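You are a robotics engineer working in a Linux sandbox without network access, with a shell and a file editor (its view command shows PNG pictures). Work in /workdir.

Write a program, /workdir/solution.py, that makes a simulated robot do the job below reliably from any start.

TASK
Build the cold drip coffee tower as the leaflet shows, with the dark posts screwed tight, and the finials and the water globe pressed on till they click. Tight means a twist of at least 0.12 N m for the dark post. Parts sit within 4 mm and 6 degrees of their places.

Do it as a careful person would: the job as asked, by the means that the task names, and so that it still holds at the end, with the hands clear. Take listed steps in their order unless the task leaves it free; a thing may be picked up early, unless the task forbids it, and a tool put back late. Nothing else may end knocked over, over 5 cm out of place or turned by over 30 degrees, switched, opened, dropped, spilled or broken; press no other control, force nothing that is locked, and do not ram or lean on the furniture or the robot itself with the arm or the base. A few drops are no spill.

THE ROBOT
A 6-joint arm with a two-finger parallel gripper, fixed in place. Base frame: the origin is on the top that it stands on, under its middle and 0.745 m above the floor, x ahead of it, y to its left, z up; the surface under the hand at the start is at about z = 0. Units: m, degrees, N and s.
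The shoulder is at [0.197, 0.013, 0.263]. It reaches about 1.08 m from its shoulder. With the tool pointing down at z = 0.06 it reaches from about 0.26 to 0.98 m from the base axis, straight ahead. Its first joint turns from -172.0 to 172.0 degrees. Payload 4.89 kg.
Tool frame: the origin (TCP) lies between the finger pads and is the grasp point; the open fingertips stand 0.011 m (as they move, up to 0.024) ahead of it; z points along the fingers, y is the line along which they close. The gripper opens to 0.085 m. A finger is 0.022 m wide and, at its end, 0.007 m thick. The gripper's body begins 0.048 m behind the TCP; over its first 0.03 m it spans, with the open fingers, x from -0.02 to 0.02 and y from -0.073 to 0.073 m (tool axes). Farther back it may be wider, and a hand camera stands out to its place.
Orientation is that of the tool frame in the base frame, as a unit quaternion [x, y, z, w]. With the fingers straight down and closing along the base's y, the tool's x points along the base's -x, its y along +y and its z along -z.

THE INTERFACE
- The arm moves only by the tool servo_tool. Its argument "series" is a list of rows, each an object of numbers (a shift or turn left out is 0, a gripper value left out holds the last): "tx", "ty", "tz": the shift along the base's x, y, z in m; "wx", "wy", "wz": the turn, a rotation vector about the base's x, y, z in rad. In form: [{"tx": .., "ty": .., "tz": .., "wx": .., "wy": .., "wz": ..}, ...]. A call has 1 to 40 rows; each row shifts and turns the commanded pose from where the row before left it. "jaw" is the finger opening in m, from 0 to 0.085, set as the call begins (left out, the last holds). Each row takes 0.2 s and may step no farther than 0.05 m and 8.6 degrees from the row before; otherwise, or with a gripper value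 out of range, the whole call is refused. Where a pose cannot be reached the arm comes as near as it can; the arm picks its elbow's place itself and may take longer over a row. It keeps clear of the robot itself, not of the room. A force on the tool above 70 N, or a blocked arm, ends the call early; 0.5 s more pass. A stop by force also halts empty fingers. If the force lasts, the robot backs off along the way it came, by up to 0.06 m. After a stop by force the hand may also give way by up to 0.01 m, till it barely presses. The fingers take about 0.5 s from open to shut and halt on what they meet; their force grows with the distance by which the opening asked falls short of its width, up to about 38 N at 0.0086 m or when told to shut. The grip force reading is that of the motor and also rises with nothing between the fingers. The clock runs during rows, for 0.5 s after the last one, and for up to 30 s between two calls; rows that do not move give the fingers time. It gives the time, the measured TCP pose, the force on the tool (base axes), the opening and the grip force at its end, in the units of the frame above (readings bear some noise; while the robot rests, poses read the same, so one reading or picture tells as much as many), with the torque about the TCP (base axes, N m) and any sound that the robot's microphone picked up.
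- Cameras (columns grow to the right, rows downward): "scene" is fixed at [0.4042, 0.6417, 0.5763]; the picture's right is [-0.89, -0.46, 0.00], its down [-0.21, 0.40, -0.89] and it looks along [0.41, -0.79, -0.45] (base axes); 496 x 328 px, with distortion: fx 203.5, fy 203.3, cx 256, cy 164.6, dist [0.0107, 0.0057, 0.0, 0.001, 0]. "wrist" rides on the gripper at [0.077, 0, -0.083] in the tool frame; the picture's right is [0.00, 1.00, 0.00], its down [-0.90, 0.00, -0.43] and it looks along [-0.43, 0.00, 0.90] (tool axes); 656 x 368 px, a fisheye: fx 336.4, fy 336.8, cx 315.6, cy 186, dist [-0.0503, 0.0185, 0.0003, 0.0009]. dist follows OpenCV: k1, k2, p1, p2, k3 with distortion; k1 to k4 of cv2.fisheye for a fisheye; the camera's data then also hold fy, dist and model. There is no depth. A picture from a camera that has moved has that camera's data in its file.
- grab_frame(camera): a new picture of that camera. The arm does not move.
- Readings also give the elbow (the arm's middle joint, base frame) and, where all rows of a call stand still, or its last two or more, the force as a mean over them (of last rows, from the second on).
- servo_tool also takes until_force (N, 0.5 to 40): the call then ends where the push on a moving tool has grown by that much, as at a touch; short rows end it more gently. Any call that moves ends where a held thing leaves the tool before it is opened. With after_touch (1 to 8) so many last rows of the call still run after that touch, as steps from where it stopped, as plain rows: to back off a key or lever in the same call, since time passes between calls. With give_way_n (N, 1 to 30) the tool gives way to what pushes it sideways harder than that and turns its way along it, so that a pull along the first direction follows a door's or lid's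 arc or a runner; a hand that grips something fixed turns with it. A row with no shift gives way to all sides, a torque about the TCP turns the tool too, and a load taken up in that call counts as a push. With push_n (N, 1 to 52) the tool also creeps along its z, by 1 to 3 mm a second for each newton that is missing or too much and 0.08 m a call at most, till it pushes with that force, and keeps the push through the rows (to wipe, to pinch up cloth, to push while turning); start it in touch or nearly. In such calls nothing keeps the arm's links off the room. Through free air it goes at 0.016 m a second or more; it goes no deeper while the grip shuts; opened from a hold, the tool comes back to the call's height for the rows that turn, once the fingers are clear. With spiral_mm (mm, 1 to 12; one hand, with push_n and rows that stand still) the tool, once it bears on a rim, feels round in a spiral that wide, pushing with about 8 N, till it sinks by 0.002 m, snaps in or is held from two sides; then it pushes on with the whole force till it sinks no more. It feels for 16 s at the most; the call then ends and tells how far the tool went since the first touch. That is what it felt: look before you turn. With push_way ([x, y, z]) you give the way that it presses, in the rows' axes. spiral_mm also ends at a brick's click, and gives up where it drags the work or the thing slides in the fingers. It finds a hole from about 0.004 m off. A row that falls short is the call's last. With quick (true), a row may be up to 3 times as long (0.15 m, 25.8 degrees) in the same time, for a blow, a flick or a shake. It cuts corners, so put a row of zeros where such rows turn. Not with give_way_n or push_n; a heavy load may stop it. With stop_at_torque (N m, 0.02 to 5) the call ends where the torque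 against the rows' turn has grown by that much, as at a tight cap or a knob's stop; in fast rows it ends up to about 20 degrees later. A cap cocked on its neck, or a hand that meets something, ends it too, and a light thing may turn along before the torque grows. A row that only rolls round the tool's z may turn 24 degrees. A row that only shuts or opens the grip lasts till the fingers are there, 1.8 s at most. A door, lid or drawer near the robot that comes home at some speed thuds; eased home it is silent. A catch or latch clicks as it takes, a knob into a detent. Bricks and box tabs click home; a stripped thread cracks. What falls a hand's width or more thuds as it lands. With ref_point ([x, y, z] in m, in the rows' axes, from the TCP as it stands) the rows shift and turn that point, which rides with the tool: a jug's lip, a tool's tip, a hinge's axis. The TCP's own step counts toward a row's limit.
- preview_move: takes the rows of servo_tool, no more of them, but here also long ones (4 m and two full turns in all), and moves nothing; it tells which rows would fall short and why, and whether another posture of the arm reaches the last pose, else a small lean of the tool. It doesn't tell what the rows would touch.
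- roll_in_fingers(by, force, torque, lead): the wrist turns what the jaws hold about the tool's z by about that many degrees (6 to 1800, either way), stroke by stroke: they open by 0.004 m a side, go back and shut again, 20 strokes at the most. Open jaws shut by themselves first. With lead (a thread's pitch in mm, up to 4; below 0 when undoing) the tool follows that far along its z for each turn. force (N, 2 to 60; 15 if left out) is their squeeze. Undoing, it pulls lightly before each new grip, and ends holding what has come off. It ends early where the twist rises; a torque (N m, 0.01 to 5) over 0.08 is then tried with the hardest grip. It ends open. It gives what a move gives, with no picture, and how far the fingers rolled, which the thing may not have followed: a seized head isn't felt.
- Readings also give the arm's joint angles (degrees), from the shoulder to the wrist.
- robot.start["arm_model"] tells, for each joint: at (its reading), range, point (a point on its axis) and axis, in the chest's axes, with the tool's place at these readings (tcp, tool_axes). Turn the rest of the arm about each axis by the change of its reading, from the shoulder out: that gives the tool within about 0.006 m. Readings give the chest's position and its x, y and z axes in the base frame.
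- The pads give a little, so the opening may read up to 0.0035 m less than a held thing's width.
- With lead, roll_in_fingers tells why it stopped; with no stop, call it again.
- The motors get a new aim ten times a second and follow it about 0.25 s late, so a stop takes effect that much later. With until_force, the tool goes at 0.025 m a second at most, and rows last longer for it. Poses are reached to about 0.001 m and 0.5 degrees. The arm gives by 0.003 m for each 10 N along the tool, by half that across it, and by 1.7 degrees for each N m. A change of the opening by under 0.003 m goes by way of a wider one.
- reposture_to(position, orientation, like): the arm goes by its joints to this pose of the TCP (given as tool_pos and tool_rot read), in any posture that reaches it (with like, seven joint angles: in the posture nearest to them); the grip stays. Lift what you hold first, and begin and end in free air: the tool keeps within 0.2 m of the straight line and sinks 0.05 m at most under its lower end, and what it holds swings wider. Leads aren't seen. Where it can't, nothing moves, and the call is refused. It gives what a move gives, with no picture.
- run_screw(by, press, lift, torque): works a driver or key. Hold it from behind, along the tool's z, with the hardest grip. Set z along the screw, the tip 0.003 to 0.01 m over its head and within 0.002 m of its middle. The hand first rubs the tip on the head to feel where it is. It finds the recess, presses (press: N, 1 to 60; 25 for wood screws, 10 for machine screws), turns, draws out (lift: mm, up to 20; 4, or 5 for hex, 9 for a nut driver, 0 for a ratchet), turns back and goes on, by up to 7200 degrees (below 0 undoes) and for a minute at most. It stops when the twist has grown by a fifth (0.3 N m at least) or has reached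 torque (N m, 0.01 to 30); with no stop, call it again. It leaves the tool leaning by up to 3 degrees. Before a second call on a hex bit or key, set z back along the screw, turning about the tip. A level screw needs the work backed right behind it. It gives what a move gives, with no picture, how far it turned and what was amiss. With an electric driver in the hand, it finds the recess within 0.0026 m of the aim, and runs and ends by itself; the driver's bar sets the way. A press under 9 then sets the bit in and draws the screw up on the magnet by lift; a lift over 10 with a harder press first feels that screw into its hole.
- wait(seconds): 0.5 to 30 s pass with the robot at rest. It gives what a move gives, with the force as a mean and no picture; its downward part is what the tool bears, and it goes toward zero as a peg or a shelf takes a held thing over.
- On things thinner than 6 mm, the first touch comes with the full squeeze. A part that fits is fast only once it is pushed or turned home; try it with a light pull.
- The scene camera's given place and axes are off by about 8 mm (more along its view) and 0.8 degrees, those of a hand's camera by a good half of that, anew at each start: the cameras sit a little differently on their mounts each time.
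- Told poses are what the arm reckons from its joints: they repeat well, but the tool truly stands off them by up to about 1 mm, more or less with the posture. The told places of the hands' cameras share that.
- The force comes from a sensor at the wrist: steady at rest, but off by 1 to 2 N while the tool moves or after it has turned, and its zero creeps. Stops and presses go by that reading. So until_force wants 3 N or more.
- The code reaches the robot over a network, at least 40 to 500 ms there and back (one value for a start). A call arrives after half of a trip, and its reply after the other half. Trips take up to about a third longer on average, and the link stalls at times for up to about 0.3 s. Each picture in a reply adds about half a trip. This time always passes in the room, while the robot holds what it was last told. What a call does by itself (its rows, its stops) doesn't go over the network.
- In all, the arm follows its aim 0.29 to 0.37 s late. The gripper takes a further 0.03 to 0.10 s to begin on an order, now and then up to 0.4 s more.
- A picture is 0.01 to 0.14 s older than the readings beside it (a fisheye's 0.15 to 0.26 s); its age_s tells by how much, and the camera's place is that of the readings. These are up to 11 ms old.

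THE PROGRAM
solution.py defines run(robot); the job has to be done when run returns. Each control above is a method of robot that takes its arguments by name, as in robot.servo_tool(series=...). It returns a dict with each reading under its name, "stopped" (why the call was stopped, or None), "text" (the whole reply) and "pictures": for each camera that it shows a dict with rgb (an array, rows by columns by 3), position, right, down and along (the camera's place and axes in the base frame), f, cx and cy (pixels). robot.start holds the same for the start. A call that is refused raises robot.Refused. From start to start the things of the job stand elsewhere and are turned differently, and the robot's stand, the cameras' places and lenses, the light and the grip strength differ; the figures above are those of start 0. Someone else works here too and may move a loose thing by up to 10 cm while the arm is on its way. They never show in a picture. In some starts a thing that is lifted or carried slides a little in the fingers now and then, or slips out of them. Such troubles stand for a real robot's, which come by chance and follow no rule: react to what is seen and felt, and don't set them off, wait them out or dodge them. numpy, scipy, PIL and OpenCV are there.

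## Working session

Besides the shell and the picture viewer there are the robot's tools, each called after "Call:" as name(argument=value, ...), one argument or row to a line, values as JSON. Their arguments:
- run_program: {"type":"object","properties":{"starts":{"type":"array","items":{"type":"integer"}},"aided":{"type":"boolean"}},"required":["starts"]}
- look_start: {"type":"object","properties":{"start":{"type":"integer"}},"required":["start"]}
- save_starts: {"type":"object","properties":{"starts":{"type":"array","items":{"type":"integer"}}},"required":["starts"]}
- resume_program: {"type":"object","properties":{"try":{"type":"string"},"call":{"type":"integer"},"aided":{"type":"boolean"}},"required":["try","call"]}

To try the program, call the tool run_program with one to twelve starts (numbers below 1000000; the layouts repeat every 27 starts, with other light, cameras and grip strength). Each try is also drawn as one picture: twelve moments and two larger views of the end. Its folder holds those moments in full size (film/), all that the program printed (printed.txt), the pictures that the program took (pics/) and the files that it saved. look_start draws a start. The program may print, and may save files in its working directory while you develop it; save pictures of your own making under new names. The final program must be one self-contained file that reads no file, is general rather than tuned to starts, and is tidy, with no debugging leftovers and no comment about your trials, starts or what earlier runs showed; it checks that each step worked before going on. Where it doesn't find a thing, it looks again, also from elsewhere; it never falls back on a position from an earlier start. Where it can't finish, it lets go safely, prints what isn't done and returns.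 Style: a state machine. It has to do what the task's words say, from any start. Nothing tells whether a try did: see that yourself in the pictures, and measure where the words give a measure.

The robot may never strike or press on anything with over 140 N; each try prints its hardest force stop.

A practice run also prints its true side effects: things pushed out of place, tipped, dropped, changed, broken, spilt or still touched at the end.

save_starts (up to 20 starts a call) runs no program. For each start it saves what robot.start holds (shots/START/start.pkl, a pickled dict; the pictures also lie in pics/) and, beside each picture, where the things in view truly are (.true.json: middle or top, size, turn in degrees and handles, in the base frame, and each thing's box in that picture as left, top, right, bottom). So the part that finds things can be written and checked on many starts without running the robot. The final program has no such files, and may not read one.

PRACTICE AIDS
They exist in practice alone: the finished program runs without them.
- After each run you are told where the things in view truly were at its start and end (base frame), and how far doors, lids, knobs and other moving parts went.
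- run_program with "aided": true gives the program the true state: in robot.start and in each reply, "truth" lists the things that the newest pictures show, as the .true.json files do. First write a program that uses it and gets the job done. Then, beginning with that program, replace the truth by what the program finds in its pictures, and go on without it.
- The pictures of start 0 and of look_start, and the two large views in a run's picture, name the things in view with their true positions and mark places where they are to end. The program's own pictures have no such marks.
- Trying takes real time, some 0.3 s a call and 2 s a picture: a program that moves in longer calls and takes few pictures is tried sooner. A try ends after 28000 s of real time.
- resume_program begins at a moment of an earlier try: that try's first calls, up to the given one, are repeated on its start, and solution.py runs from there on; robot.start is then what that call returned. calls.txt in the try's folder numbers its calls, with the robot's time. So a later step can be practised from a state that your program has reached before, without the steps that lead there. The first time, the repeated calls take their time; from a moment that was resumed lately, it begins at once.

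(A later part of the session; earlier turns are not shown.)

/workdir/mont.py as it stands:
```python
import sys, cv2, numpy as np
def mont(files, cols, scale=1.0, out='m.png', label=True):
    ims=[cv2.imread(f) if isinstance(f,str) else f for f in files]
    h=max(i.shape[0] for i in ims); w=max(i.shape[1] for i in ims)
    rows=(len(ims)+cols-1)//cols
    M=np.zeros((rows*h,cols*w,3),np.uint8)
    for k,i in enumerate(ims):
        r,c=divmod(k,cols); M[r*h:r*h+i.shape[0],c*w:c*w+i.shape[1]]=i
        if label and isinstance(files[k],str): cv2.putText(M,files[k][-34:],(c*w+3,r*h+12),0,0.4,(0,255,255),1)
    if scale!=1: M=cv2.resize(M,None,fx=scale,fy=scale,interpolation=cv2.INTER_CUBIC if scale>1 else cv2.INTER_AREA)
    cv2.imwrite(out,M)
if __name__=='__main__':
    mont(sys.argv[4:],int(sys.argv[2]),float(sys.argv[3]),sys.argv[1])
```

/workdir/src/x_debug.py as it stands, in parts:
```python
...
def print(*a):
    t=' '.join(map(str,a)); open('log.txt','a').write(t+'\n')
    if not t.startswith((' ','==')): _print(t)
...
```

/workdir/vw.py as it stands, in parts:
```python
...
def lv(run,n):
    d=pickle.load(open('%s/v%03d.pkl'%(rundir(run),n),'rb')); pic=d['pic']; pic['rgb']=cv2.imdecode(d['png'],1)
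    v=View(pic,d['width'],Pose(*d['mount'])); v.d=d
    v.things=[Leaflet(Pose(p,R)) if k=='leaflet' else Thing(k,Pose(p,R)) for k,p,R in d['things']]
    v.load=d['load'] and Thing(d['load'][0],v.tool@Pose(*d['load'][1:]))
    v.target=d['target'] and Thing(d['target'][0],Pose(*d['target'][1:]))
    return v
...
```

Call:
run_program(
  starts=[4,12,15,17,18,19,20,21],
  aided=true,
)

```text
start 4: the program ran to its end; ended at 1178 s after 545 calls; force stops 0; side effects: tw finial0 is still touched; picture: runs/022_start4/film.png
truly, at the start (base frame, m): tower base middle [0.64, -0.196, 0.018], turned 120.0 degrees; pale post middle [0.801, -0.418, 0.082], turned 132.0 degrees; pale post middle [0.761, -0.374, 0.082], turned 132.0 degrees; pale post middle [0.721, -0.329, 0.082], turned 132.0 degrees; coffee carafe middle [0.479, -0.116, 0.041], turned 134.0 degrees; wide ring plate middle [0.917, -0.236, 0.005], turned -42.0 degrees; grounds glass middle [0.322, 0.101, 0.035], turned -104.0 degrees; ceramic filter middle [0.444, 0.175, 0.025], turned 22.0 degrees; drip dish middle [0.556, -0.044, 0.009], turned -79.0 degrees; valve plate middle [0.999, -0.387, 0.005], turned -144.0 degrees; drip valve middle [0.745, -0.031, 0.026], turned -161.0 degrees; globe lid middle [0.494, 0.077, 0.016], turned -104.0 degrees; dark post middle [0.846, -0.378, 0.079], turned 132.0 degrees; brass finial middle [0.605, 0.07, 0.013], turned 167.0 degrees; dark post middle [0.806, -0.333, 0.079], turned 132.0 degrees; brass finial middle [0.62, 0.028, 0.013], turned 177.0 degrees
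truly, at the end (base frame, m): tower base middle [0.639, -0.196, 0.018], turned 120.0 degrees; pale post middle [0.694, -0.228, 0.188], turned 142.0 degrees; coffee carafe middle [0.639, -0.196, 0.065], turned 134.0 degrees; valve plate middle [0.639, -0.18, 0.235], turned 0.0 degrees; drip valve middle [0.745, -0.031, 0.026], turned -161.0 degrees; globe lid middle [0.494, 0.077, 0.016], turned -104.0 degrees; brass finial middle [0.565, 0.068, 0.009], turned -143.0 degrees; dark post middle [0.584, -0.228, 0.083], turned 92.0 degrees; water globe middle [0.39, -0.039, 0.04], turned 62.0 degrees; valve holder middle [0.81, -0.081, 0.018], turned 135.0 degrees; long chute middle [0.304, 0.247, 0.012], turned 45.0 degrees; medium chute middle [0.244, 0.308, 0.012], turned 45.0 degrees; leaflet middle [0.494, -0.366, 0.133], turned 134.0 degrees
APPROACH: the finial is no longer where it was
plan of own drops [9, 12, 15]
OWN DROP pale post
CARRY: the pale post is not in the fingers
OWN DROP finial
CARRY: the finial is not in the fingers
Traceback (most recent call last):
  File "solution.py", line 1951, in run
    j.run()
    ~~~~~^^
  File "solution.py", line 1519, in run
    state = getattr(self, state.name.lower())()
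  File "solution.py", line 1939, in g
    r=f(s)
  File "solution.py", line 1698, in grasp
    for angle in np.linspace(0, grasp.skew, 1 + abs(grasp.skew) // 6)]
                 ~~~~~~~~~~~^^^^^^^^^^^^^^^^^^^^^^^^^^^^^^^^^^^^^^^^^
TypeError: 'float' object cannot be interpreted as an integer

real time 1126 cpu 93 calls 545

start 12: the program ran to its end; ended at 706 s after 224 calls; force stops 0; side effects: tw tube is still touched; picture: runs/022_start12/film.png
truly, at the start (base frame, m): tower base middle [0.573, -0.201, 0.018], turned 136.0 degrees; pale post middle [0.675, -0.519, 0.082], turned 132.0 degrees; pale post middle [0.635, -0.474, 0.082], turned 132.0 degrees; pale post middle [0.595, -0.429, 0.082], turned 132.0 degrees; coffee carafe middle [0.399, -0.129, 0.041], turned -145.0 degrees; wide ring plate middle [0.755, -0.332, 0.005], turned -46.0 degrees; grounds glass middle [0.492, -0.042, 0.035], turned 53.0 degrees; ceramic filter middle [0.575, 0.013, 0.025], turned -112.0 degrees; drip dish middle [0.634, -0.052, 0.009], turned -144.0 degrees; valve plate middle [0.873, -0.421, 0.005], turned 45.0 degrees; drip valve middle [0.919, -0.307, 0.026], turned -169.0 degrees; globe lid middle [0.487, 0.063, 0.016], turned 56.0 degrees; dark post middle [0.72, -0.479, 0.079], turned 132.0 degrees; brass finial middle [0.452, 0.175, 0.013], turned 43.0 degrees; dark post middle [0.68, -0.434, 0.079], turned 132.0 degrees; brass finial middle [0.308, -0.097, 0.013], turned 99.0 degrees
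truly, at the end (base frame, m): tower base middle [0.572, -0.202, 0.018], turned 135.0 degrees; pale post middle [0.675, -0.519, 0.082], turned 132.0 degrees; pale post middle [0.635, -0.474, 0.082], turned 132.0 degrees; pale post middle [0.595, -0.429, 0.082], turned 132.0 degrees; coffee carafe middle [0.572, -0.202, 0.065], turned -121.0 degrees; wide ring plate middle [0.568, -0.187, 0.121], turned 15.0 degrees; grounds glass middle [0.436, -0.125, 0.025], turned 156.0 degrees; ceramic filter middle [0.575, 0.013, 0.025], turned -112.0 degrees; drip dish middle [0.634, -0.052, 0.009], turned -144.0 degrees; valve plate middle [0.382, 0.189, 0.005], turned -30.0 degrees; drip valve middle [0.919, -0.307, 0.026], turned -169.0 degrees; globe lid middle [0.487, 0.063, 0.016], turned 56.0 degrees; dark post middle [0.634, -0.219, 0.083], turned -119.0 degrees; brass finial middle [0.452, 0.175, 0.013], turned 43.0 degrees; dark post middle [0.527, -0.247, 0.083], turned 93.0 degrees; brass finial middle [0.308, -0.097, 0.013], turned 99.0 degrees
plan of own drops [10, 14, 15]
CARRY: the glass is not in the fingers
Traceback (most recent call last):
  File "solution.py", line 1951, in run
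    j.run()
    ~~~~~^^
  File "solution.py", line 1519, in run
    state = getattr(self, state.name.lower())()
  File "solution.py", line 1939, in g
    r=f(s)
  File "solution.py", line 1698, in grasp
    for angle in np.linspace(0, grasp.skew, 1 + abs(grasp.skew) // 6)]
                 ~~~~~~~~~~~^^^^^^^^^^^^^^^^^^^^^^^^^^^^^^^^^^^^^^^^^
TypeError: 'float' object cannot be interpreted as an integer

real time 620 cpu 35 calls 224

start 15: the program ran to its end; ended at 1281 s after 501 calls; force stops 0; side effects: tw finial1 is still touched; picture: runs/022_start15/film.png
truly, at the start (base frame, m): tower base middle [0.675, -0.173, 0.018], turned 135.0 degrees; pale post middle [0.785, -0.481, 0.082], turned 135.0 degrees; pale post middle [0.742, -0.438, 0.082], turned 135.0 degrees; pale post middle [0.7, -0.396, 0.082], turned 135.0 degrees; coffee carafe middle [0.478, -0.134, 0.041], turned 138.0 degrees; wide ring plate middle [0.865, -0.233, 0.005], turned 141.0 degrees; grounds glass middle [0.569, 0.042, 0.035], turned 121.0 degrees; ceramic filter middle [0.754, -0.013, 0.025], turned -160.0 degrees; drip dish middle [0.545, -0.065, 0.009], turned -86.0 degrees; valve plate middle [0.964, -0.358, 0.005], turned -128.0 degrees; drip valve middle [0.677, 0.104, 0.026], turned 102.0 degrees; globe lid middle [0.446, 0.065, 0.016], turned -16.0 degrees; dark post middle [0.827, -0.438, 0.079], turned 135.0 degrees; brass finial middle [0.451, 0.181, 0.013], turned 127.0 degrees; dark post middle [0.785, -0.396, 0.079], turned 135.0 degrees; brass finial middle [0.505, 0.23, 0.013], turned -89.0 degrees
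truly, at the end (base frame, m): tower base middle [0.675, -0.173, 0.018], turned 135.0 degrees; pale post middle [0.737, -0.189, 0.188], turned 159.0 degrees; coffee carafe middle [0.676, -0.172, 0.065], turned 169.0 degrees; valve plate middle [0.664, -0.184, 0.235], turned 135.0 degrees; drip valve middle [0.677, 0.104, 0.026], turned 102.0 degrees; globe lid middle [0.446, 0.065, 0.016], turned -16.0 degrees; brass finial middle [0.659, -0.11, 0.253], turned 84.0 degrees; dark post middle [0.63, -0.218, 0.083], turned 106.0 degrees; brass finial middle [0.524, 0.3, 0.009], turned 59.0 degrees; dark post middle [0.658, -0.111, 0.083], turned 110.0 degrees; brass finial middle [0.629, -0.218, 0.253], turned -164.0 degrees; water globe middle [0.376, -0.052, 0.04], turned -81.0 degrees; long chute middle [0.304, 0.247, 0.012], turned 45.0 degrees; medium chute middle [0.244, 0.308, 0.012], turned 45.0 degrees; short chute middle [0.223, 0.407, 0.012], turned 45.0 degrees
plan of own drops [13, 15]
APPROACH: the carafe is not seen as it was
OWN DROP finial
CARRY: the finial is not in the fingers
Traceback (most recent call last):
  File "solution.py", line 1951, in run
    j.run()
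    ~~~~~^^
  File "solution.py", line 1519, in run
    state = getattr(self, state.name.lower())()
  File "solution.py", line 1939, in g
    r=f(s)
  File "solution.py", line 1698, in grasp
    for angle in np.linspace(0, grasp.skew, 1 + abs(grasp.skew) // 6)]
                 ~~~~~~~~~~~^^^^^^^^^^^^^^^^^^^^^^^^^^^^^^^^^^^^^^^^^
TypeError: 'float' object cannot be interpreted as an integer

real time 1160 cpu 52 calls 501

start 17: the program ran to its end; ended at 141 s after 84 calls; force stops 0; side effects: none; picture: runs/022_start17/film.png
truly, at the start (base frame, m): tower base middle [0.651, -0.202, 0.018], turned -53.0 degrees; pale post middle [0.773, -0.455, 0.082], turned 138.0 degrees; pale post middle [0.728, -0.414, 0.082], turned 138.0 degrees; pale post middle [0.684, -0.374, 0.082], turned 138.0 degrees; coffee carafe middle [0.534, -0.084, 0.041], turned -159.0 degrees; wide ring plate middle [0.869, -0.267, 0.005], turned -121.0 degrees; grounds glass middle [0.601, 0.056, 0.035], turned 171.0 degrees; ceramic filter middle [0.698, 0.003, 0.025], turned 179.0 degrees; drip dish middle [0.478, 0.008, 0.009], turned 61.0 degrees; valve plate middle [1.011, -0.384, 0.005], turned -128.0 degrees; drip valve middle [0.913, -0.083, 0.026], turned 5.0 degrees; globe lid middle [0.366, 0.043, 0.016], turned -89.0 degrees; dark post middle [0.813, -0.41, 0.079], turned 138.0 degrees; brass finial middle [0.601, 0.148, 0.013], turned 80.0 degrees; dark post middle [0.769, -0.37, 0.079], turned 138.0 degrees; brass finial middle [0.753, -0.121, 0.013], turned -110.0 degrees
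truly, at the end (base frame, m): tower base middle [0.651, -0.202, 0.018], turned -53.0 degrees; pale post middle [0.773, -0.455, 0.082], turned 138.0 degrees; pale post middle [0.728, -0.414, 0.082], turned 138.0 degrees; pale post middle [0.684, -0.374, 0.082], turned 138.0 degrees; coffee carafe middle [0.534, -0.084, 0.041], turned -159.0 degrees; wide ring plate middle [0.869, -0.267, 0.005], turned -121.0 degrees; grounds glass middle [0.601, 0.056, 0.035], turned 171.0 degrees; ceramic filter middle [0.698, 0.003, 0.025], turned 179.0 degrees; drip dish middle [0.478, 0.008, 0.009], turned 61.0 degrees; valve plate middle [1.053, -0.354, 0.005], turned -132.0 degrees; drip valve middle [0.913, -0.083, 0.026], turned 5.0 degrees; globe lid middle [0.366, 0.043, 0.016], turned -89.0 degrees; dark post middle [0.813, -0.41, 0.079], turned 138.0 degrees; brass finial middle [0.601, 0.148, 0.013], turned 80.0 degrees; dark post middle [0.769, -0.37, 0.079], turned 138.0 degrees; brass finial middle [0.753, -0.121, 0.013], turned -110.0 degrees
GRASP: the fingers did not close on the valve plate as they should
SURVEY: there is no clear way
SURVEY: there is no clear way
SURVEY: there is no clear way
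SURVEY: there is no clear way
SURVEY: there is no clear way
SURVEY: there is no clear way
SURVEY: there is no clear way
SURVEY: there is no clear way
SURVEY: there is no clear way
SURVEY: there is no clear way
SURVEY: there is no clear way
SURVEY: there is no clear way
SURVEY: there is no clear way
SURVEY: there is no clear way
SURVEY: there is no clear way
SURVEY: there is no clear way
SURVEY: there is no clear way
SURVEY: there is no clear way
SURVEY: there is no clear way
SURVEY: there is no clear way
SURVEY: there is no clear way
SURVEY: there is no clear way
SURVEY: there is no clear way
SURVEY: there is no clear way
SURVEY: there is no clear way
SURVEY: there is no clear way
SURVEY: there is no clear way
SURVEY: there is no clear way
SURVEY: there is no clear way
SURVEY: there is no clear way
SURVEY: there is no clear way
SURVEY: there is no clear way
SURVEY: there is no clear way
SURVEY: there is no clear way
SURVEY: there is no clear way
SURVEY: there is no clear way
SURVEY: there is no clear way
SURVEY: there is no clear way
SURVEY: there is no clear way
Not done: dark post, dark post, dark post, carafe, ring plate, glass, filter, dish, pale post, pale post, pale post, valve plate, finial, finial, finial, valve, globe, lid
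real time 149 cpu 16 calls 84

start 18: the program ran to its end; ended at 1177 s after 506 calls; force stops 0; side effects: tw finial0 is still touched; picture: runs/022_start18/film.png
truly, at the start (base frame, m): tower base middle [0.678, -0.156, 0.018], turned 130.0 degrees; pale post middle [0.787, -0.419, 0.082], turned 133.0 degrees; pale post middle [0.746, -0.375, 0.082], turned 133.0 degrees; pale post middle [0.705, -0.331, 0.082], turned 133.0 degrees; coffee carafe middle [0.482, -0.094, 0.041], turned 46.0 degrees; wide ring plate middle [0.902, -0.234, 0.005], turned -64.0 degrees; grounds glass middle [0.623, 0.103, 0.035], turned 114.0 degrees; ceramic filter middle [0.527, 0.13, 0.025], turned -135.0 degrees; drip dish middle [0.569, -0.036, 0.009], turned -28.0 degrees; valve plate middle [0.898, -0.489, 0.005], turned 142.0 degrees; drip valve middle [0.572, 0.165, 0.026], turned 119.0 degrees; globe lid middle [0.297, -0.116, 0.016], turned 133.0 degrees; dark post middle [0.831, -0.378, 0.079], turned 133.0 degrees; brass finial middle [0.555, 0.075, 0.013], turned -116.0 degrees; dark post middle [0.79, -0.334, 0.079], turned 133.0 degrees; brass finial middle [0.535, -0.189, 0.013], turned -117.0 degrees
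truly, at the end (base frame, m): tower base middle [0.678, -0.156, 0.018], turned 130.0 degrees; pale post middle [0.738, -0.178, 0.188], turned 151.0 degrees; pale post middle [0.629, -0.197, 0.188], turned -148.0 degrees; pale post middle [0.667, -0.094, 0.188], turned 83.0 degrees; coffee carafe middle [0.678, -0.156, 0.065], turned 56.0 degrees; wide ring plate middle [0.694, -0.162, 0.121], turned -110.0 degrees; grounds glass middle [0.679, -0.156, 0.153], turned 83.0 degrees; ceramic filter middle [0.68, -0.156, 0.155], turned 164.0 degrees; drip dish middle [0.679, -0.156, 0.19], turned -39.0 degrees; valve plate middle [0.694, -0.161, 0.235], turned -110.0 degrees; drip valve middle [0.572, 0.165, 0.026], turned 119.0 degrees; globe lid middle [0.297, -0.116, 0.016], turned 133.0 degrees; dark post middle [0.738, -0.179, 0.083], turned 82.0 degrees; brass finial middle [0.535, 0.056, 0.009], turned 61.0 degrees; dark post middle [0.629, -0.197, 0.083], turned 102.0 degrees; brass finial middle [0.667, -0.093, 0.253], turned -93.0 degrees
plan of own drops [8, 12, 15]
OWN DROP pale post
CARRY: the pale post is not in the fingers
OWN DROP finial
CARRY: the finial is not in the fingers
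Traceback (most recent call last):
  File "solution.py", line 1951, in run
    j.run()
    ~~~~~^^
  File "solution.py", line 1519, in run
    state = getattr(self, state.name.lower())()
  File "solution.py", line 1939, in g
    r=f(s)
  File "solution.py", line 1698, in grasp
    for angle in np.linspace(0, grasp.skew, 1 + abs(grasp.skew) // 6)]
                 ~~~~~~~~~~~^^^^^^^^^^^^^^^^^^^^^^^^^^^^^^^^^^^^^^^^^
TypeError: 'float' object cannot be interpreted as an integer

real time 1106 cpu 71 calls 506

start 19: the program ran to its end; ended at 1055 s after 415 calls; force stops 0; side effects: tw post0 is still touched; picture: runs/022_start19/film.png
truly, at the start (base frame, m): tower base middle [0.675, -0.173, 0.018], turned 135.0 degrees; pale post middle [0.771, -0.453, 0.082], turned 129.0 degrees; pale post middle [0.733, -0.407, 0.082], turned 129.0 degrees; pale post middle [0.695, -0.36, 0.082], turned 129.0 degrees; coffee carafe middle [0.52, -0.1, 0.041], turned 115.0 degrees; wide ring plate middle [0.84, -0.259, 0.005], turned -50.0 degrees; grounds glass middle [0.619, -0.033, 0.035], turned 72.0 degrees; ceramic filter middle [0.478, 0.005, 0.025], turned -150.0 degrees; drip dish middle [0.351, -0.068, 0.009], turned -8.0 degrees; valve plate middle [0.994, -0.389, 0.005], turned -120.0 degrees; drip valve middle [1.026, -0.246, 0.026], turned -169.0 degrees; globe lid middle [0.497, 0.151, 0.016], turned -91.0 degrees; dark post middle [0.818, -0.415, 0.079], turned 129.0 degrees; brass finial middle [0.629, 0.135, 0.013], turned -28.0 degrees; dark post middle [0.779, -0.369, 0.079], turned 129.0 degrees; brass finial middle [0.652, 0.039, 0.013], turned 179.0 degrees
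truly, at the end (base frame, m): tower base middle [0.675, -0.173, 0.018], turned 134.0 degrees; pale post middle [0.779, -0.457, 0.083], turned 130.0 degrees; pale post middle [0.69, -0.515, 0.011], turned 26.0 degrees; pale post middle [0.66, -0.111, 0.188], turned 94.0 degrees; coffee carafe middle [0.675, -0.173, 0.065], turned 129.0 degrees; wide ring plate middle [0.692, -0.177, 0.121], turned -105.0 degrees; grounds glass middle [0.677, -0.174, 0.153], turned 80.0 degrees; ceramic filter middle [0.677, -0.174, 0.155], turned -152.0 degrees; drip dish middle [0.677, -0.174, 0.19], turned 7.0 degrees; valve plate middle [0.541, 0.08, 0.005], turned 110.0 degrees; drip valve middle [0.705, 0.07, 0.026], turned -149.0 degrees; globe lid middle [0.497, 0.151, 0.016], turned -91.0 degrees; dark post middle [0.737, -0.19, 0.083], turned 83.0 degrees; brass finial middle [0.629, 0.135, 0.013], turned -28.0 degrees; dark post middle [0.63, -0.218, 0.083], turned 89.0 degrees; brass finial middle [0.652, 0.039, 0.013], turned 179.0 degrees
plan of own drops [9, 13, 15]
OWN DROP pale post
CARRY: the pale post is not in the fingers
INSPECT: a move was stopped: it fell short
RECOVER: a move was stopped: stopped in row 2: the arm was blocked (forearm on something outside); the commanded pose is now the measured one
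SURVEY: a move was stopped: stopped in row 3: the arm was blocked; the commanded pose is now the measured one
SURVEY: a move was stopped: stopped in row 3: the arm was blocked; the commanded pose is now the measured one
SURVEY: a move was stopped: stopped in row 2: the arm was blocked; the commanded pose is now the measured one
SURVEY: a move was stopped: stopped in row 2: the arm was blocked; the commanded pose is now the measured one
SURVEY: a move was stopped: stopped in row 2: the arm was blocked (forearm on something outside); the commanded pose is now the measured one
SURVEY: a move was stopped: stopped in row 2: the arm was blocked; the commanded pose is now the measured one
SURVEY: a move was stopped: stopped in row 2: the arm was blocked (forearm on something outside); the commanded pose is now the measured one
SURVEY: a move was stopped: stopped in row 2: the arm was blocked; the commanded pose is now the measured one
SURVEY: a move was stopped: stopped in row 2: the arm was blocked (forearm on something outside); the commanded pose is now the measured one
SURVEY: a move was stopped: stopped in row 2: the arm was blocked; the commanded pose is now the measured one
Traceback (most recent call last):
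  File "solution.py", line 1951, in run
    j.run()
    ~~~~~^^
  File "solution.py", line 1519, in run
    state = getattr(self, state.name.lower())()
  File "solution.py", line 1939, in g
    r=f(s)
  File "solution.py", line 1698, in grasp
    for angle in np.linspace(0, grasp.skew, 1 + abs(grasp.skew) // 6)]
                 ~~~~~~~~~~~^^^^^^^^^^^^^^^^^^^^^^^^^^^^^^^^^^^^^^^^^
TypeError: 'float' object cannot be interpreted as an integer

real time 929 cpu 81 calls 415

start 20: the program ran to its end; ended at 1419 s after 535 calls; force stops 0; side effects: none; picture: runs/022_start20/film.png
truly, at the start (base frame, m): tower base middle [0.575, -0.209, 0.018], turned 139.0 degrees; pale post middle [0.731, -0.492, 0.082], turned 132.0 degrees; pale post middle [0.691, -0.448, 0.082], turned 132.0 degrees; pale post middle [0.651, -0.403, 0.082], turned 132.0 degrees; coffee carafe middle [0.332, 0.175, 0.041], turned 76.0 degrees; wide ring plate middle [0.768, -0.271, 0.005], turned -45.0 degrees; grounds glass middle [0.633, -0.07, 0.035], turned 147.0 degrees; ceramic filter middle [0.443, -0.146, 0.025], turned -125.0 degrees; drip dish middle [0.403, -0.078, 0.009], turned -145.0 degrees; valve plate middle [0.89, -0.384, 0.005], turned 128.0 degrees; drip valve middle [0.459, -0.031, 0.026], turned -60.0 degrees; globe lid middle [0.581, -0.004, 0.016], turned 30.0 degrees; dark post middle [0.776, -0.451, 0.079], turned 132.0 degrees; brass finial middle [0.502, -0.101, 0.013], turned 177.0 degrees; dark post middle [0.735, -0.407, 0.079], turned 132.0 degrees; brass finial middle [0.448, 0.02, 0.013], turned -53.0 degrees
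truly, at the end (base frame, m): tower base middle [0.574, -0.21, 0.018], turned 139.0 degrees; pale post middle [0.531, -0.257, 0.188], turned 50.0 degrees; pale post middle [0.554, -0.149, 0.188], turned 111.0 degrees; pale post middle [0.531, -0.407, 0.01], turned 56.0 degrees; coffee carafe middle [0.572, -0.21, 0.065], turned 15.0 degrees; wide ring plate middle [0.568, -0.194, 0.121], turned 19.0 degrees; grounds glass middle [0.573, -0.209, 0.153], turned 126.0 degrees; ceramic filter middle [0.572, -0.21, 0.155], turned -116.0 degrees; drip dish middle [0.572, -0.21, 0.19], turned 163.0 degrees; valve plate middle [0.885, -0.281, 0.005], turned -110.0 degrees; drip valve middle [0.459, -0.031, 0.026], turned -60.0 degrees; globe lid middle [0.581, -0.004, 0.016], turned 30.0 degrees; dark post middle [0.637, -0.222, 0.083], turned -119.0 degrees; brass finial middle [0.502, -0.101, 0.013], turned 177.0 degrees; dark post middle [0.532, -0.258, 0.083], turned 91.0 degrees; brass finial middle [0.448, 0.02, 0.013], turned -53.0 degrees
plan of own drops [8, 14, 15]
OWN DROP pale post
CARRY: the pale post is not in the fingers
GRASP: the fingers met something on their way to the pale post
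Not found: pale post
GRASP: the fingers met something on their way to the pale post
INSPECT: a move was stopped: it fell short
RECOVER: a move was stopped: it fell short
SURVEY: a move was stopped: it fell short
RECOVER: a move was stopped: it fell short
RECOVER: a move was stopped: it fell short
RECOVER: a move was stopped: it fell short
RECOVER: a move was stopped: it fell short
RECOVER: a move was stopped: it fell short
RECOVER: a move was stopped: it fell short
RECOVER: a move was stopped: it fell short
RECOVER: a move was stopped: it fell short
RECOVER: a move was stopped: it fell short
RECOVER: a move was stopped: it fell short
RECOVER: a move was stopped: it fell short
RECOVER: a move was stopped: it fell short
RECOVER: a move was stopped: it fell short
RECOVER: a move was stopped: it fell short
RECOVER: a move was stopped: it fell short
RECOVER: a move was stopped: it fell short
RECOVER: a move was stopped: it fell short
RECOVER: a move was stopped: it fell short
RECOVER: a move was stopped: it fell short
RECOVER: a move was stopped: it fell short
RECOVER: a move was stopped: it fell short
RECOVER: a move was stopped: it fell short
RECOVER: a move was stopped: it fell short
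RECOVER: a move was stopped: it fell short
RECOVER: a move was stopped: it fell short
RECOVER: a move was stopped: it fell short
RECOVER: a move was stopped: it fell short
RECOVER: a move was stopped: it fell short
RECOVER: a move was stopped: it fell short
RECOVER: a move was stopped: it fell short
RECOVER: a move was stopped: it fell short
RECOVER: a move was stopped: it fell short
RECOVER: a move was stopped: it fell short
RECOVER: a move was stopped: it fell short
RECOVER: a move was stopped: it fell short
RECOVER: a move was stopped: it fell short
RECOVER: a move was stopped: it fell short
LEAVE: a move was stopped: it fell short
Not done: pale post, valve plate, finial, finial, finial, valve, globe, lid
real time 1232 cpu 140 calls 535

start 21: the program ran to its end; ended at 135 s after 84 calls; force stops 0; side effects: none; picture: runs/022_start21/film.png
truly, at the start (base frame, m): tower base middle [0.675, -0.173, 0.018], turned 135.0 degrees; pale post middle [0.791, -0.433, 0.082], turned 151.0 degrees; pale post middle [0.738, -0.404, 0.082], turned 151.0 degrees; pale post middle [0.686, -0.375, 0.082], turned 151.0 degrees; coffee carafe middle [0.483, -0.049, 0.041], turned 2.0 degrees; wide ring plate middle [0.883, -0.242, 0.005], turned -107.0 degrees; grounds glass middle [0.518, -0.21, 0.035], turned -150.0 degrees; ceramic filter middle [0.607, 0.069, 0.025], turned -46.0 degrees; drip dish middle [0.772, 0.002, 0.009], turned -41.0 degrees; valve plate middle [1.025, -0.363, 0.005], turned 59.0 degrees; drip valve middle [0.684, 0.0, 0.026], turned -87.0 degrees; globe lid middle [0.485, 0.189, 0.016], turned 39.0 degrees; dark post middle [0.82, -0.38, 0.079], turned 151.0 degrees; brass finial middle [0.57, -0.079, 0.013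], turned 27.0 degrees; dark post middle [0.767, -0.351, 0.079], turned 151.0 degrees; brass finial middle [0.401, 0.169, 0.013], turned -157.0 degrees
truly, at the end (base frame, m): tower base middle [0.675, -0.173, 0.018], turned 135.0 degrees; pale post middle [0.791, -0.433, 0.082], turned 151.0 degrees; pale post middle [0.738, -0.404, 0.082], turned 151.0 degrees; pale post middle [0.686, -0.375, 0.082], turned 151.0 degrees; coffee carafe middle [0.483, -0.049, 0.041], turned 2.0 degrees; wide ring plate middle [0.883, -0.242, 0.005], turned -107.0 degrees; grounds glass middle [0.518, -0.21, 0.035], turned -150.0 degrees; ceramic filter middle [0.607, 0.069, 0.025], turned -46.0 degrees; drip dish middle [0.772, 0.002, 0.009], turned -41.0 degrees; valve plate middle [1.093, -0.363, 0.005], turned 59.0 degrees; drip valve middle [0.684, 0.0, 0.026], turned -87.0 degrees; globe lid middle [0.485, 0.189, 0.016], turned 39.0 degrees; dark post middle [0.82, -0.38, 0.079], turned 151.0 degrees; brass finial middle [0.57, -0.079, 0.013], turned 27.0 degrees; dark post middle [0.767, -0.351, 0.079], turned 151.0 degrees; brass finial middle [0.401, 0.169, 0.013], turned -157.0 degrees
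GRASP: the fingers did not close on the valve plate as they should
SURVEY: there is no clear way
SURVEY: there is no clear way
SURVEY: there is no clear way
SURVEY: there is no clear way
SURVEY: there is no clear way
SURVEY: there is no clear way
SURVEY: there is no clear way
SURVEY: there is no clear way
SURVEY: there is no clear way
SURVEY: there is no clear way
SURVEY: there is no clear way
SURVEY: there is no clear way
SURVEY: there is no clear way
SURVEY: there is no clear way
SURVEY: there is no clear way
SURVEY: there is no clear way
SURVEY: there is no clear way
SURVEY: there is no clear way
SURVEY: there is no clear way
SURVEY: there is no clear way
SURVEY: there is no clear way
SURVEY: there is no clear way
SURVEY: there is no clear way
SURVEY: there is no clear way
SURVEY: there is no clear way
SURVEY: there is no clear way
SURVEY: there is no clear way
SURVEY: there is no clear way
SURVEY: there is no clear way
SURVEY: there is no clear way
SURVEY: there is no clear way
SURVEY: there is no clear way
SURVEY: there is no clear way
SURVEY: there is no clear way
SURVEY: there is no clear way
SURVEY: there is no clear way
SURVEY: there is no clear way
SURVEY: there is no clear way
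SURVEY: there is no clear way
Not done: dark post, dark post, dark post, carafe, ring plate, glass, filter, dish, pale post, pale post, pale post, valve plate, finial, finial, finial, valve, globe, lid
real time 152 cpu 17 calls 84
```

```bash
cd /workdir; head -40 runs/022_start17/log.txt | cut -c1-260; echo; head -30 runs/022_start21/log.txt | cut -c1-260
```

```text
   SURVEY call 0 t 0
    fit v1 base x2 dof3 score 0.78 n2928 d[0.3 -0.2 0.0] r[0.0 0.0 0.0] err[-0.0 -0.3 -4.5]
   found 18 of 18 [] [] mount [2.5 -2.4 -10.6]
== step 0 valve plate [0.998 -0.375 0.000] tilt -18 skew 0 spot [0.435 0.160 0.000] lean 0  call 31 t 46.2
    fit v11 valve plate x1 dof3 score 0.96 n395 d[0.4 0.6 0.0] r[0.0 0.0 0.1] 
    fit v11 valve plate x1 dof3 score 0.96 n395 d[0.4 0.6 0.0] r[0.0 0.0 0.1] 
    feel 6 from [0.8 0.6 37.7] to [0.5 0.7 0.2] F [0.0, 0.1, 0.4] w 0.0479
    fit v12 valve plate x1 dof3 score -0.02 n342 d[-0.1 -0.3 0.0] r[0.0 0.0 0.3] 
GRASP: the fingers did not close on the valve plate as they should
   RECOVER call 42 t 80.8
   SURVEY call 43 t 82.5
SURVEY: there is no clear way
   RECOVER call 44 t 84.5
   SURVEY call 45 t 85.9
SURVEY: there is no clear way
   RECOVER call 45 t 85.9
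   SURVEY call 46 t 87.3
SURVEY: there is no clear way
   RECOVER call 46 t 87.3
   SURVEY call 47 t 88.7
SURVEY: there is no clear way
   RECOVER call 47 t 88.7
   SURVEY call 48 t 90.1
SURVEY: there is no clear way
   RECOVER call 48 t 90.1
   SURVEY call 49 t 91.5
SURVEY: there is no clear way
   RECOVER call 49 t 91.5
   SURVEY call 50 t 93.0
SURVEY: there is no clear way
   RECOVER call 50 t 93.0
   SURVEY call 51 t 94.4
SURVEY: there is no clear way
   RECOVER call 51 t 94.4
   SURVEY call 52 t 95.8
SURVEY: there is no clear way
   RECOVER call 52 t 95.8
   SURVEY call 53 t 97.2
SURVEY: there is no clear way
   RECOVER call 53 t 97.2

   SURVEY call 0 t 0
    fit v1 base x2 dof3 score 0.80 n3092 d[-0.0 -0.1 0.0] r[0.0 0.0 -0.1] err[0.4 0.4 -4.5]
   found 18 of 18 [] [] mount [5.1 -1.7 -0.8]
== step 0 valve plate [1.040 -0.371 0.000] tilt 18 skew 0 spot [0.570 0.160 0.000] lean 0  call 31 t 45.2
    fit v11 valve plate x1 dof3 score 0.88 n253 d[-0.3 0.3 0.0] r[0.0 0.0 -0.2] 
    fit v11 valve plate x1 dof3 score 0.88 n253 d[-0.3 0.3 0.0] r[0.0 0.0 -0.2] 
    feel 6 from [0.4 0.2 38.0] to [0.5 -0.2 -0.3] F [-0.4, 0.1, 0.4] w 0.0479
    fit v12 valve plate x1 dof3 score 0.10 n24 d[0.0 0.1 0.0] r[0.0 0.0 -0.0] 
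GRASP: the fingers did not close on the valve plate as they should
   RECOVER call 42 t 76.5
   SURVEY call 43 t 78.2
SURVEY: there is no clear way
   RECOVER call 44 t 79.9
   SURVEY call 45 t 81.3
SURVEY: there is no clear way
   RECOVER call 45 t 81.3
   SURVEY call 46 t 82.7
SURVEY: there is no clear way
   RECOVER call 46 t 82.7
   SURVEY call 47 t 84.0
SURVEY: there is no clear way
   RECOVER call 47 t 84.0
   SURVEY call 48 t 85.4
SURVEY: there is no clear way
   RECOVER call 48 t 85.4
   SURVEY call 49 t 86.8
SURVEY: there is no clear way
   RECOVER call 49 t 86.8
   SURVEY call 50 t 88.2
SURVEY: there is no clear way
```

```bash
cd /workdir; cat vw.py; cat dev.py; head -50 runs/022_start17/calls.txt | cut -c1-200
```

```text
from dev import *
import os
def rundir(r): return r if os.path.isdir(r) else sorted(glob.glob('runs/%s*'%r))[0]
def lv(run,n):
    d=pickle.load(open('%s/v%03d.pkl'%(rundir(run),n),'rb')); pic=d['pic']; pic['rgb']=cv2.imdecode(d['png'],1)
    v=View(pic,d['width'],Pose(*d['mount'])); v.d=d
    v.things=[Leaflet(Pose(p,R)) if k=='leaflet' else Thing(k,Pose(p,R)) for k,p,R in d['things']]
    v.load=d['load'] and Thing(d['load'][0],v.tool@Pose(*d['load'][1:]))
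    v.target=d['target'] and Thing(d['target'][0],Pose(*d['target'][1:]))
    return v
def overlay(v,things=None,zoom=1.5,mask=False):
    th=[t for t in v.things if t.kind not in('leaflet','clutter')]+([v.load] if v.load else []) if things is None else things
    im=v.rgb[...,::-1].copy()
    if mask: im[v.free==0]=im[v.free==0]//2+np.array([60,0,0],np.uint8)
    im=cv2.resize(im,None,fx=zoom,fy=zoom,interpolation=cv2.INTER_CUBIC)
    for t in th:
        for u in v.project(v.outline(t,[o for o in th if o.kind!='rack'])[0]): cv2.circle(im,tuple(np.round(((u+.5)*zoom-.5)*8).astype(int)),5,(0,255,0),-1,cv2.LINE_AA,3)
    return im
if __name__=='__main__':
    # vw.py run n n n [z=zoom] [c=cols] [raw] [box=x0,y0,x1,y1]
    o=dict(a.split('=') for a in sys.argv[2:] if '=' in a); z=float(o.get('z',1.3)); ims=[]
    for a in sys.argv[2:]:
        if a.isdigit():
            v=lv(sys.argv[1],int(a)); im=overlay(v,[] if 'raw' in sys.argv else None,z,'mask' in sys.argv)
            if 'box' in o: x0,y0,x1,y1=[int(int(x)*z) for x in o['box'].split(',')]; im=im[y0:y1,x0:x1].copy()
            cv2.putText(im,'%s %s'%(a,v.d['state']),(5,15),0,0.5,(0,255,255),1); ims.append(im)
    mont(ims,int(o.get('c',2)),1,'pics/m1.png')
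import glob,pickle,json,sys,time
src=''.join(open(f).read() for f in sorted(glob.glob('/workdir/src/[a-w]_*.py')))
open('/tmp/sol_dev.py','w').write(src); sys.path.insert(0,'/tmp')
from sol_dev import *
from mont import mont
NAMES={'tower base':'base','coffee carafe':'carafe','wide ring plate':'ring plate','grounds glass':'glass','ceramic filter':'filter','drip dish':'dish','drip valve':'valve','globe lid':'lid','brass finial':'finial','water globe':'globe'}
def true_pose(t):
    k=NAMES.get(t['name'],t['name']); p=np.array([*t['centre'][:2],t['foot_top_z'][0]]); yaw=t['yaw']+90
    if 'plate' in k: p=p-polar(yaw,0.016)
    return k,standing(p,yaw)
def loadv(f,corr=Pose()):
    d=pickle.load(open(f,'rb')); v=View(d.get('pic',d),d['last']['width'] if 'last' in d else 0.085,corr); v.truth=d.get('truth'); return v
SURV=sorted(glob.glob('runs/012_*')+glob.glob('runs/017_*'),key=lambda d:int(d.split('start')[1]))
def survey(d,corr=Pose()): return [loadv(f'{d}/{n}{i}.pkl',corr) for n in('sv','cal') for i in range(5)]
def truths(views):
    s={}
    for v in views:
        for t in v.truth or []: s[(t['name'],tuple(t['centre']))]=true_pose(t)
    return list(s.values())
def crop(view,items,size=None,zoom=5,others=(),mask=False,centre=None):
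    px=[view.project(view.outline(t,list(others))[0]) for t in items]
    a=np.vstack(px) if centre is None else None
    if centre is None:
        if not len(a): return np.zeros((10,10,3),np.uint8)
        centre=(a.max(0)+a.min(0))/2; size=size or int(np.ptp(a,axis=0).max()+16)
    o=np.round(np.array(centre)-size/2).astype(int); zoom=zoom if zoom<50 else zoom/size
    rgb=view.rgb[...,::-1].copy()
    if mask: rgb[view.free==0]=rgb[view.free==0]//2+np.array([60,0,0],np.uint8)
    M=np.array([[zoom,0,-o[0]*zoom],[0,zoom,-o[1]*zoom]],float); im=cv2.warpAffine(rgb,M,(int(size*zoom),)*2,flags=cv2.INTER_CUBIC)
    for q in px:
        for u in q: cv2.circle(im,tuple(np.round((u-o)*zoom*8).astype(int)),8,(0,255,0),-1,cv2.LINE_AA,3)
    return im
def cal(d): return Pose(*pickle.load(open('/workdir/cals.pkl','rb'))[d])
1 1.4 s servo_tool
2 6.6 s servo_tool
3 7.9 s wait
4 8.1 s grab_frame
5 10.3 s servo_tool
6 11.5 s wait
7 11.8 s grab_frame
8 13.9 s servo_tool
9 15.2 s wait
10 15.5 s grab_frame
11 17.6 s servo_tool
12 18.9 s wait
13 19.1 s grab_frame
14 21.3 s servo_tool
15 22.6 s wait
16 22.8 s grab_frame
17 26.1 s servo_tool
18 27.4 s wait
19 27.6 s grab_frame
20 30.6 s servo_tool
21 31.9 s wait
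22 32.1 s grab_frame
23 35.0 s servo_tool
24 36.3 s wait
25 36.6 s grab_frame
26 40.3 s servo_tool
27 41.6 s wait
28 41.9 s grab_frame
29 45.0 s servo_tool
30 46.2 s wait
31 46.5 s grab_frame
32 60.2 s servo_tool
33 64.1 s servo_tool
34 69.2 s servo_tool
35 70.5 s wait
36 70.8 s grab_frame
37 72.4 s servo_tool
38 75.1 s servo_tool
39 77.1 s servo_tool
40 78.4 s wait
41 78.6 s grab_frame
42 80.8 s servo_tool
43 82.5 s servo_tool
44 84.5 s servo_tool
45 85.9 s servo_tool
46 87.3 s servo_tool
47 88.7 s servo_tool
48 90.1 s servo_tool
49 91.5 s servo_tool
50 93.0 s servo_tool
```

```bash
cd /workdir; python vw.py 022_start17 11 12 z=1.2 && cp pics/m1.png pics/a.png; python vw.py 022_start21 11 12 z=1.2 && cp pics/m1.png pics/b.png; python - <<'E'
import cv2,numpy as np
cv2.imwrite('/workdir/pics/m2.png',np.vstack([cv2.imread('/workdir/pics/a.png'),cv2.imread('/workdir/pics/b.png')]))
E
python - <<'E'
from vw import *
for r in ('022_start17','022_start21'):
  for n in (10,11,12):
    v=lv(r,n); print(r,n,v.tool.p.round(3),v.width,[ (t['centre'],t['yaw']) for t in v.d['truth'] if 'valve plate' in t['name']])
E
```

```text
022_start17 10 [ 0.644 -0.198  0.19 ] 0.0851 [([1.011, -0.384, 0.005], -128.0)]
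022_start17 11 [ 0.934 -0.4    0.077] 0.0479 [([1.011, -0.384, 0.005], -128.0)]
022_start17 12 [ 0.934 -0.401  0.028] 0.0 [([1.053, -0.354, 0.005], -132.0)]
022_start21 10 [ 0.673 -0.169  0.19 ] 0.0851 [([1.025, -0.363, 0.005], 59.0)]
022_start21 11 [ 0.982 -0.336  0.078] 0.0479 [([1.025, -0.363, 0.005], 59.0)]
022_start21 12 [ 0.981 -0.335  0.027] 0.0 [([1.093, -0.363, 0.005], 59.0)]
```

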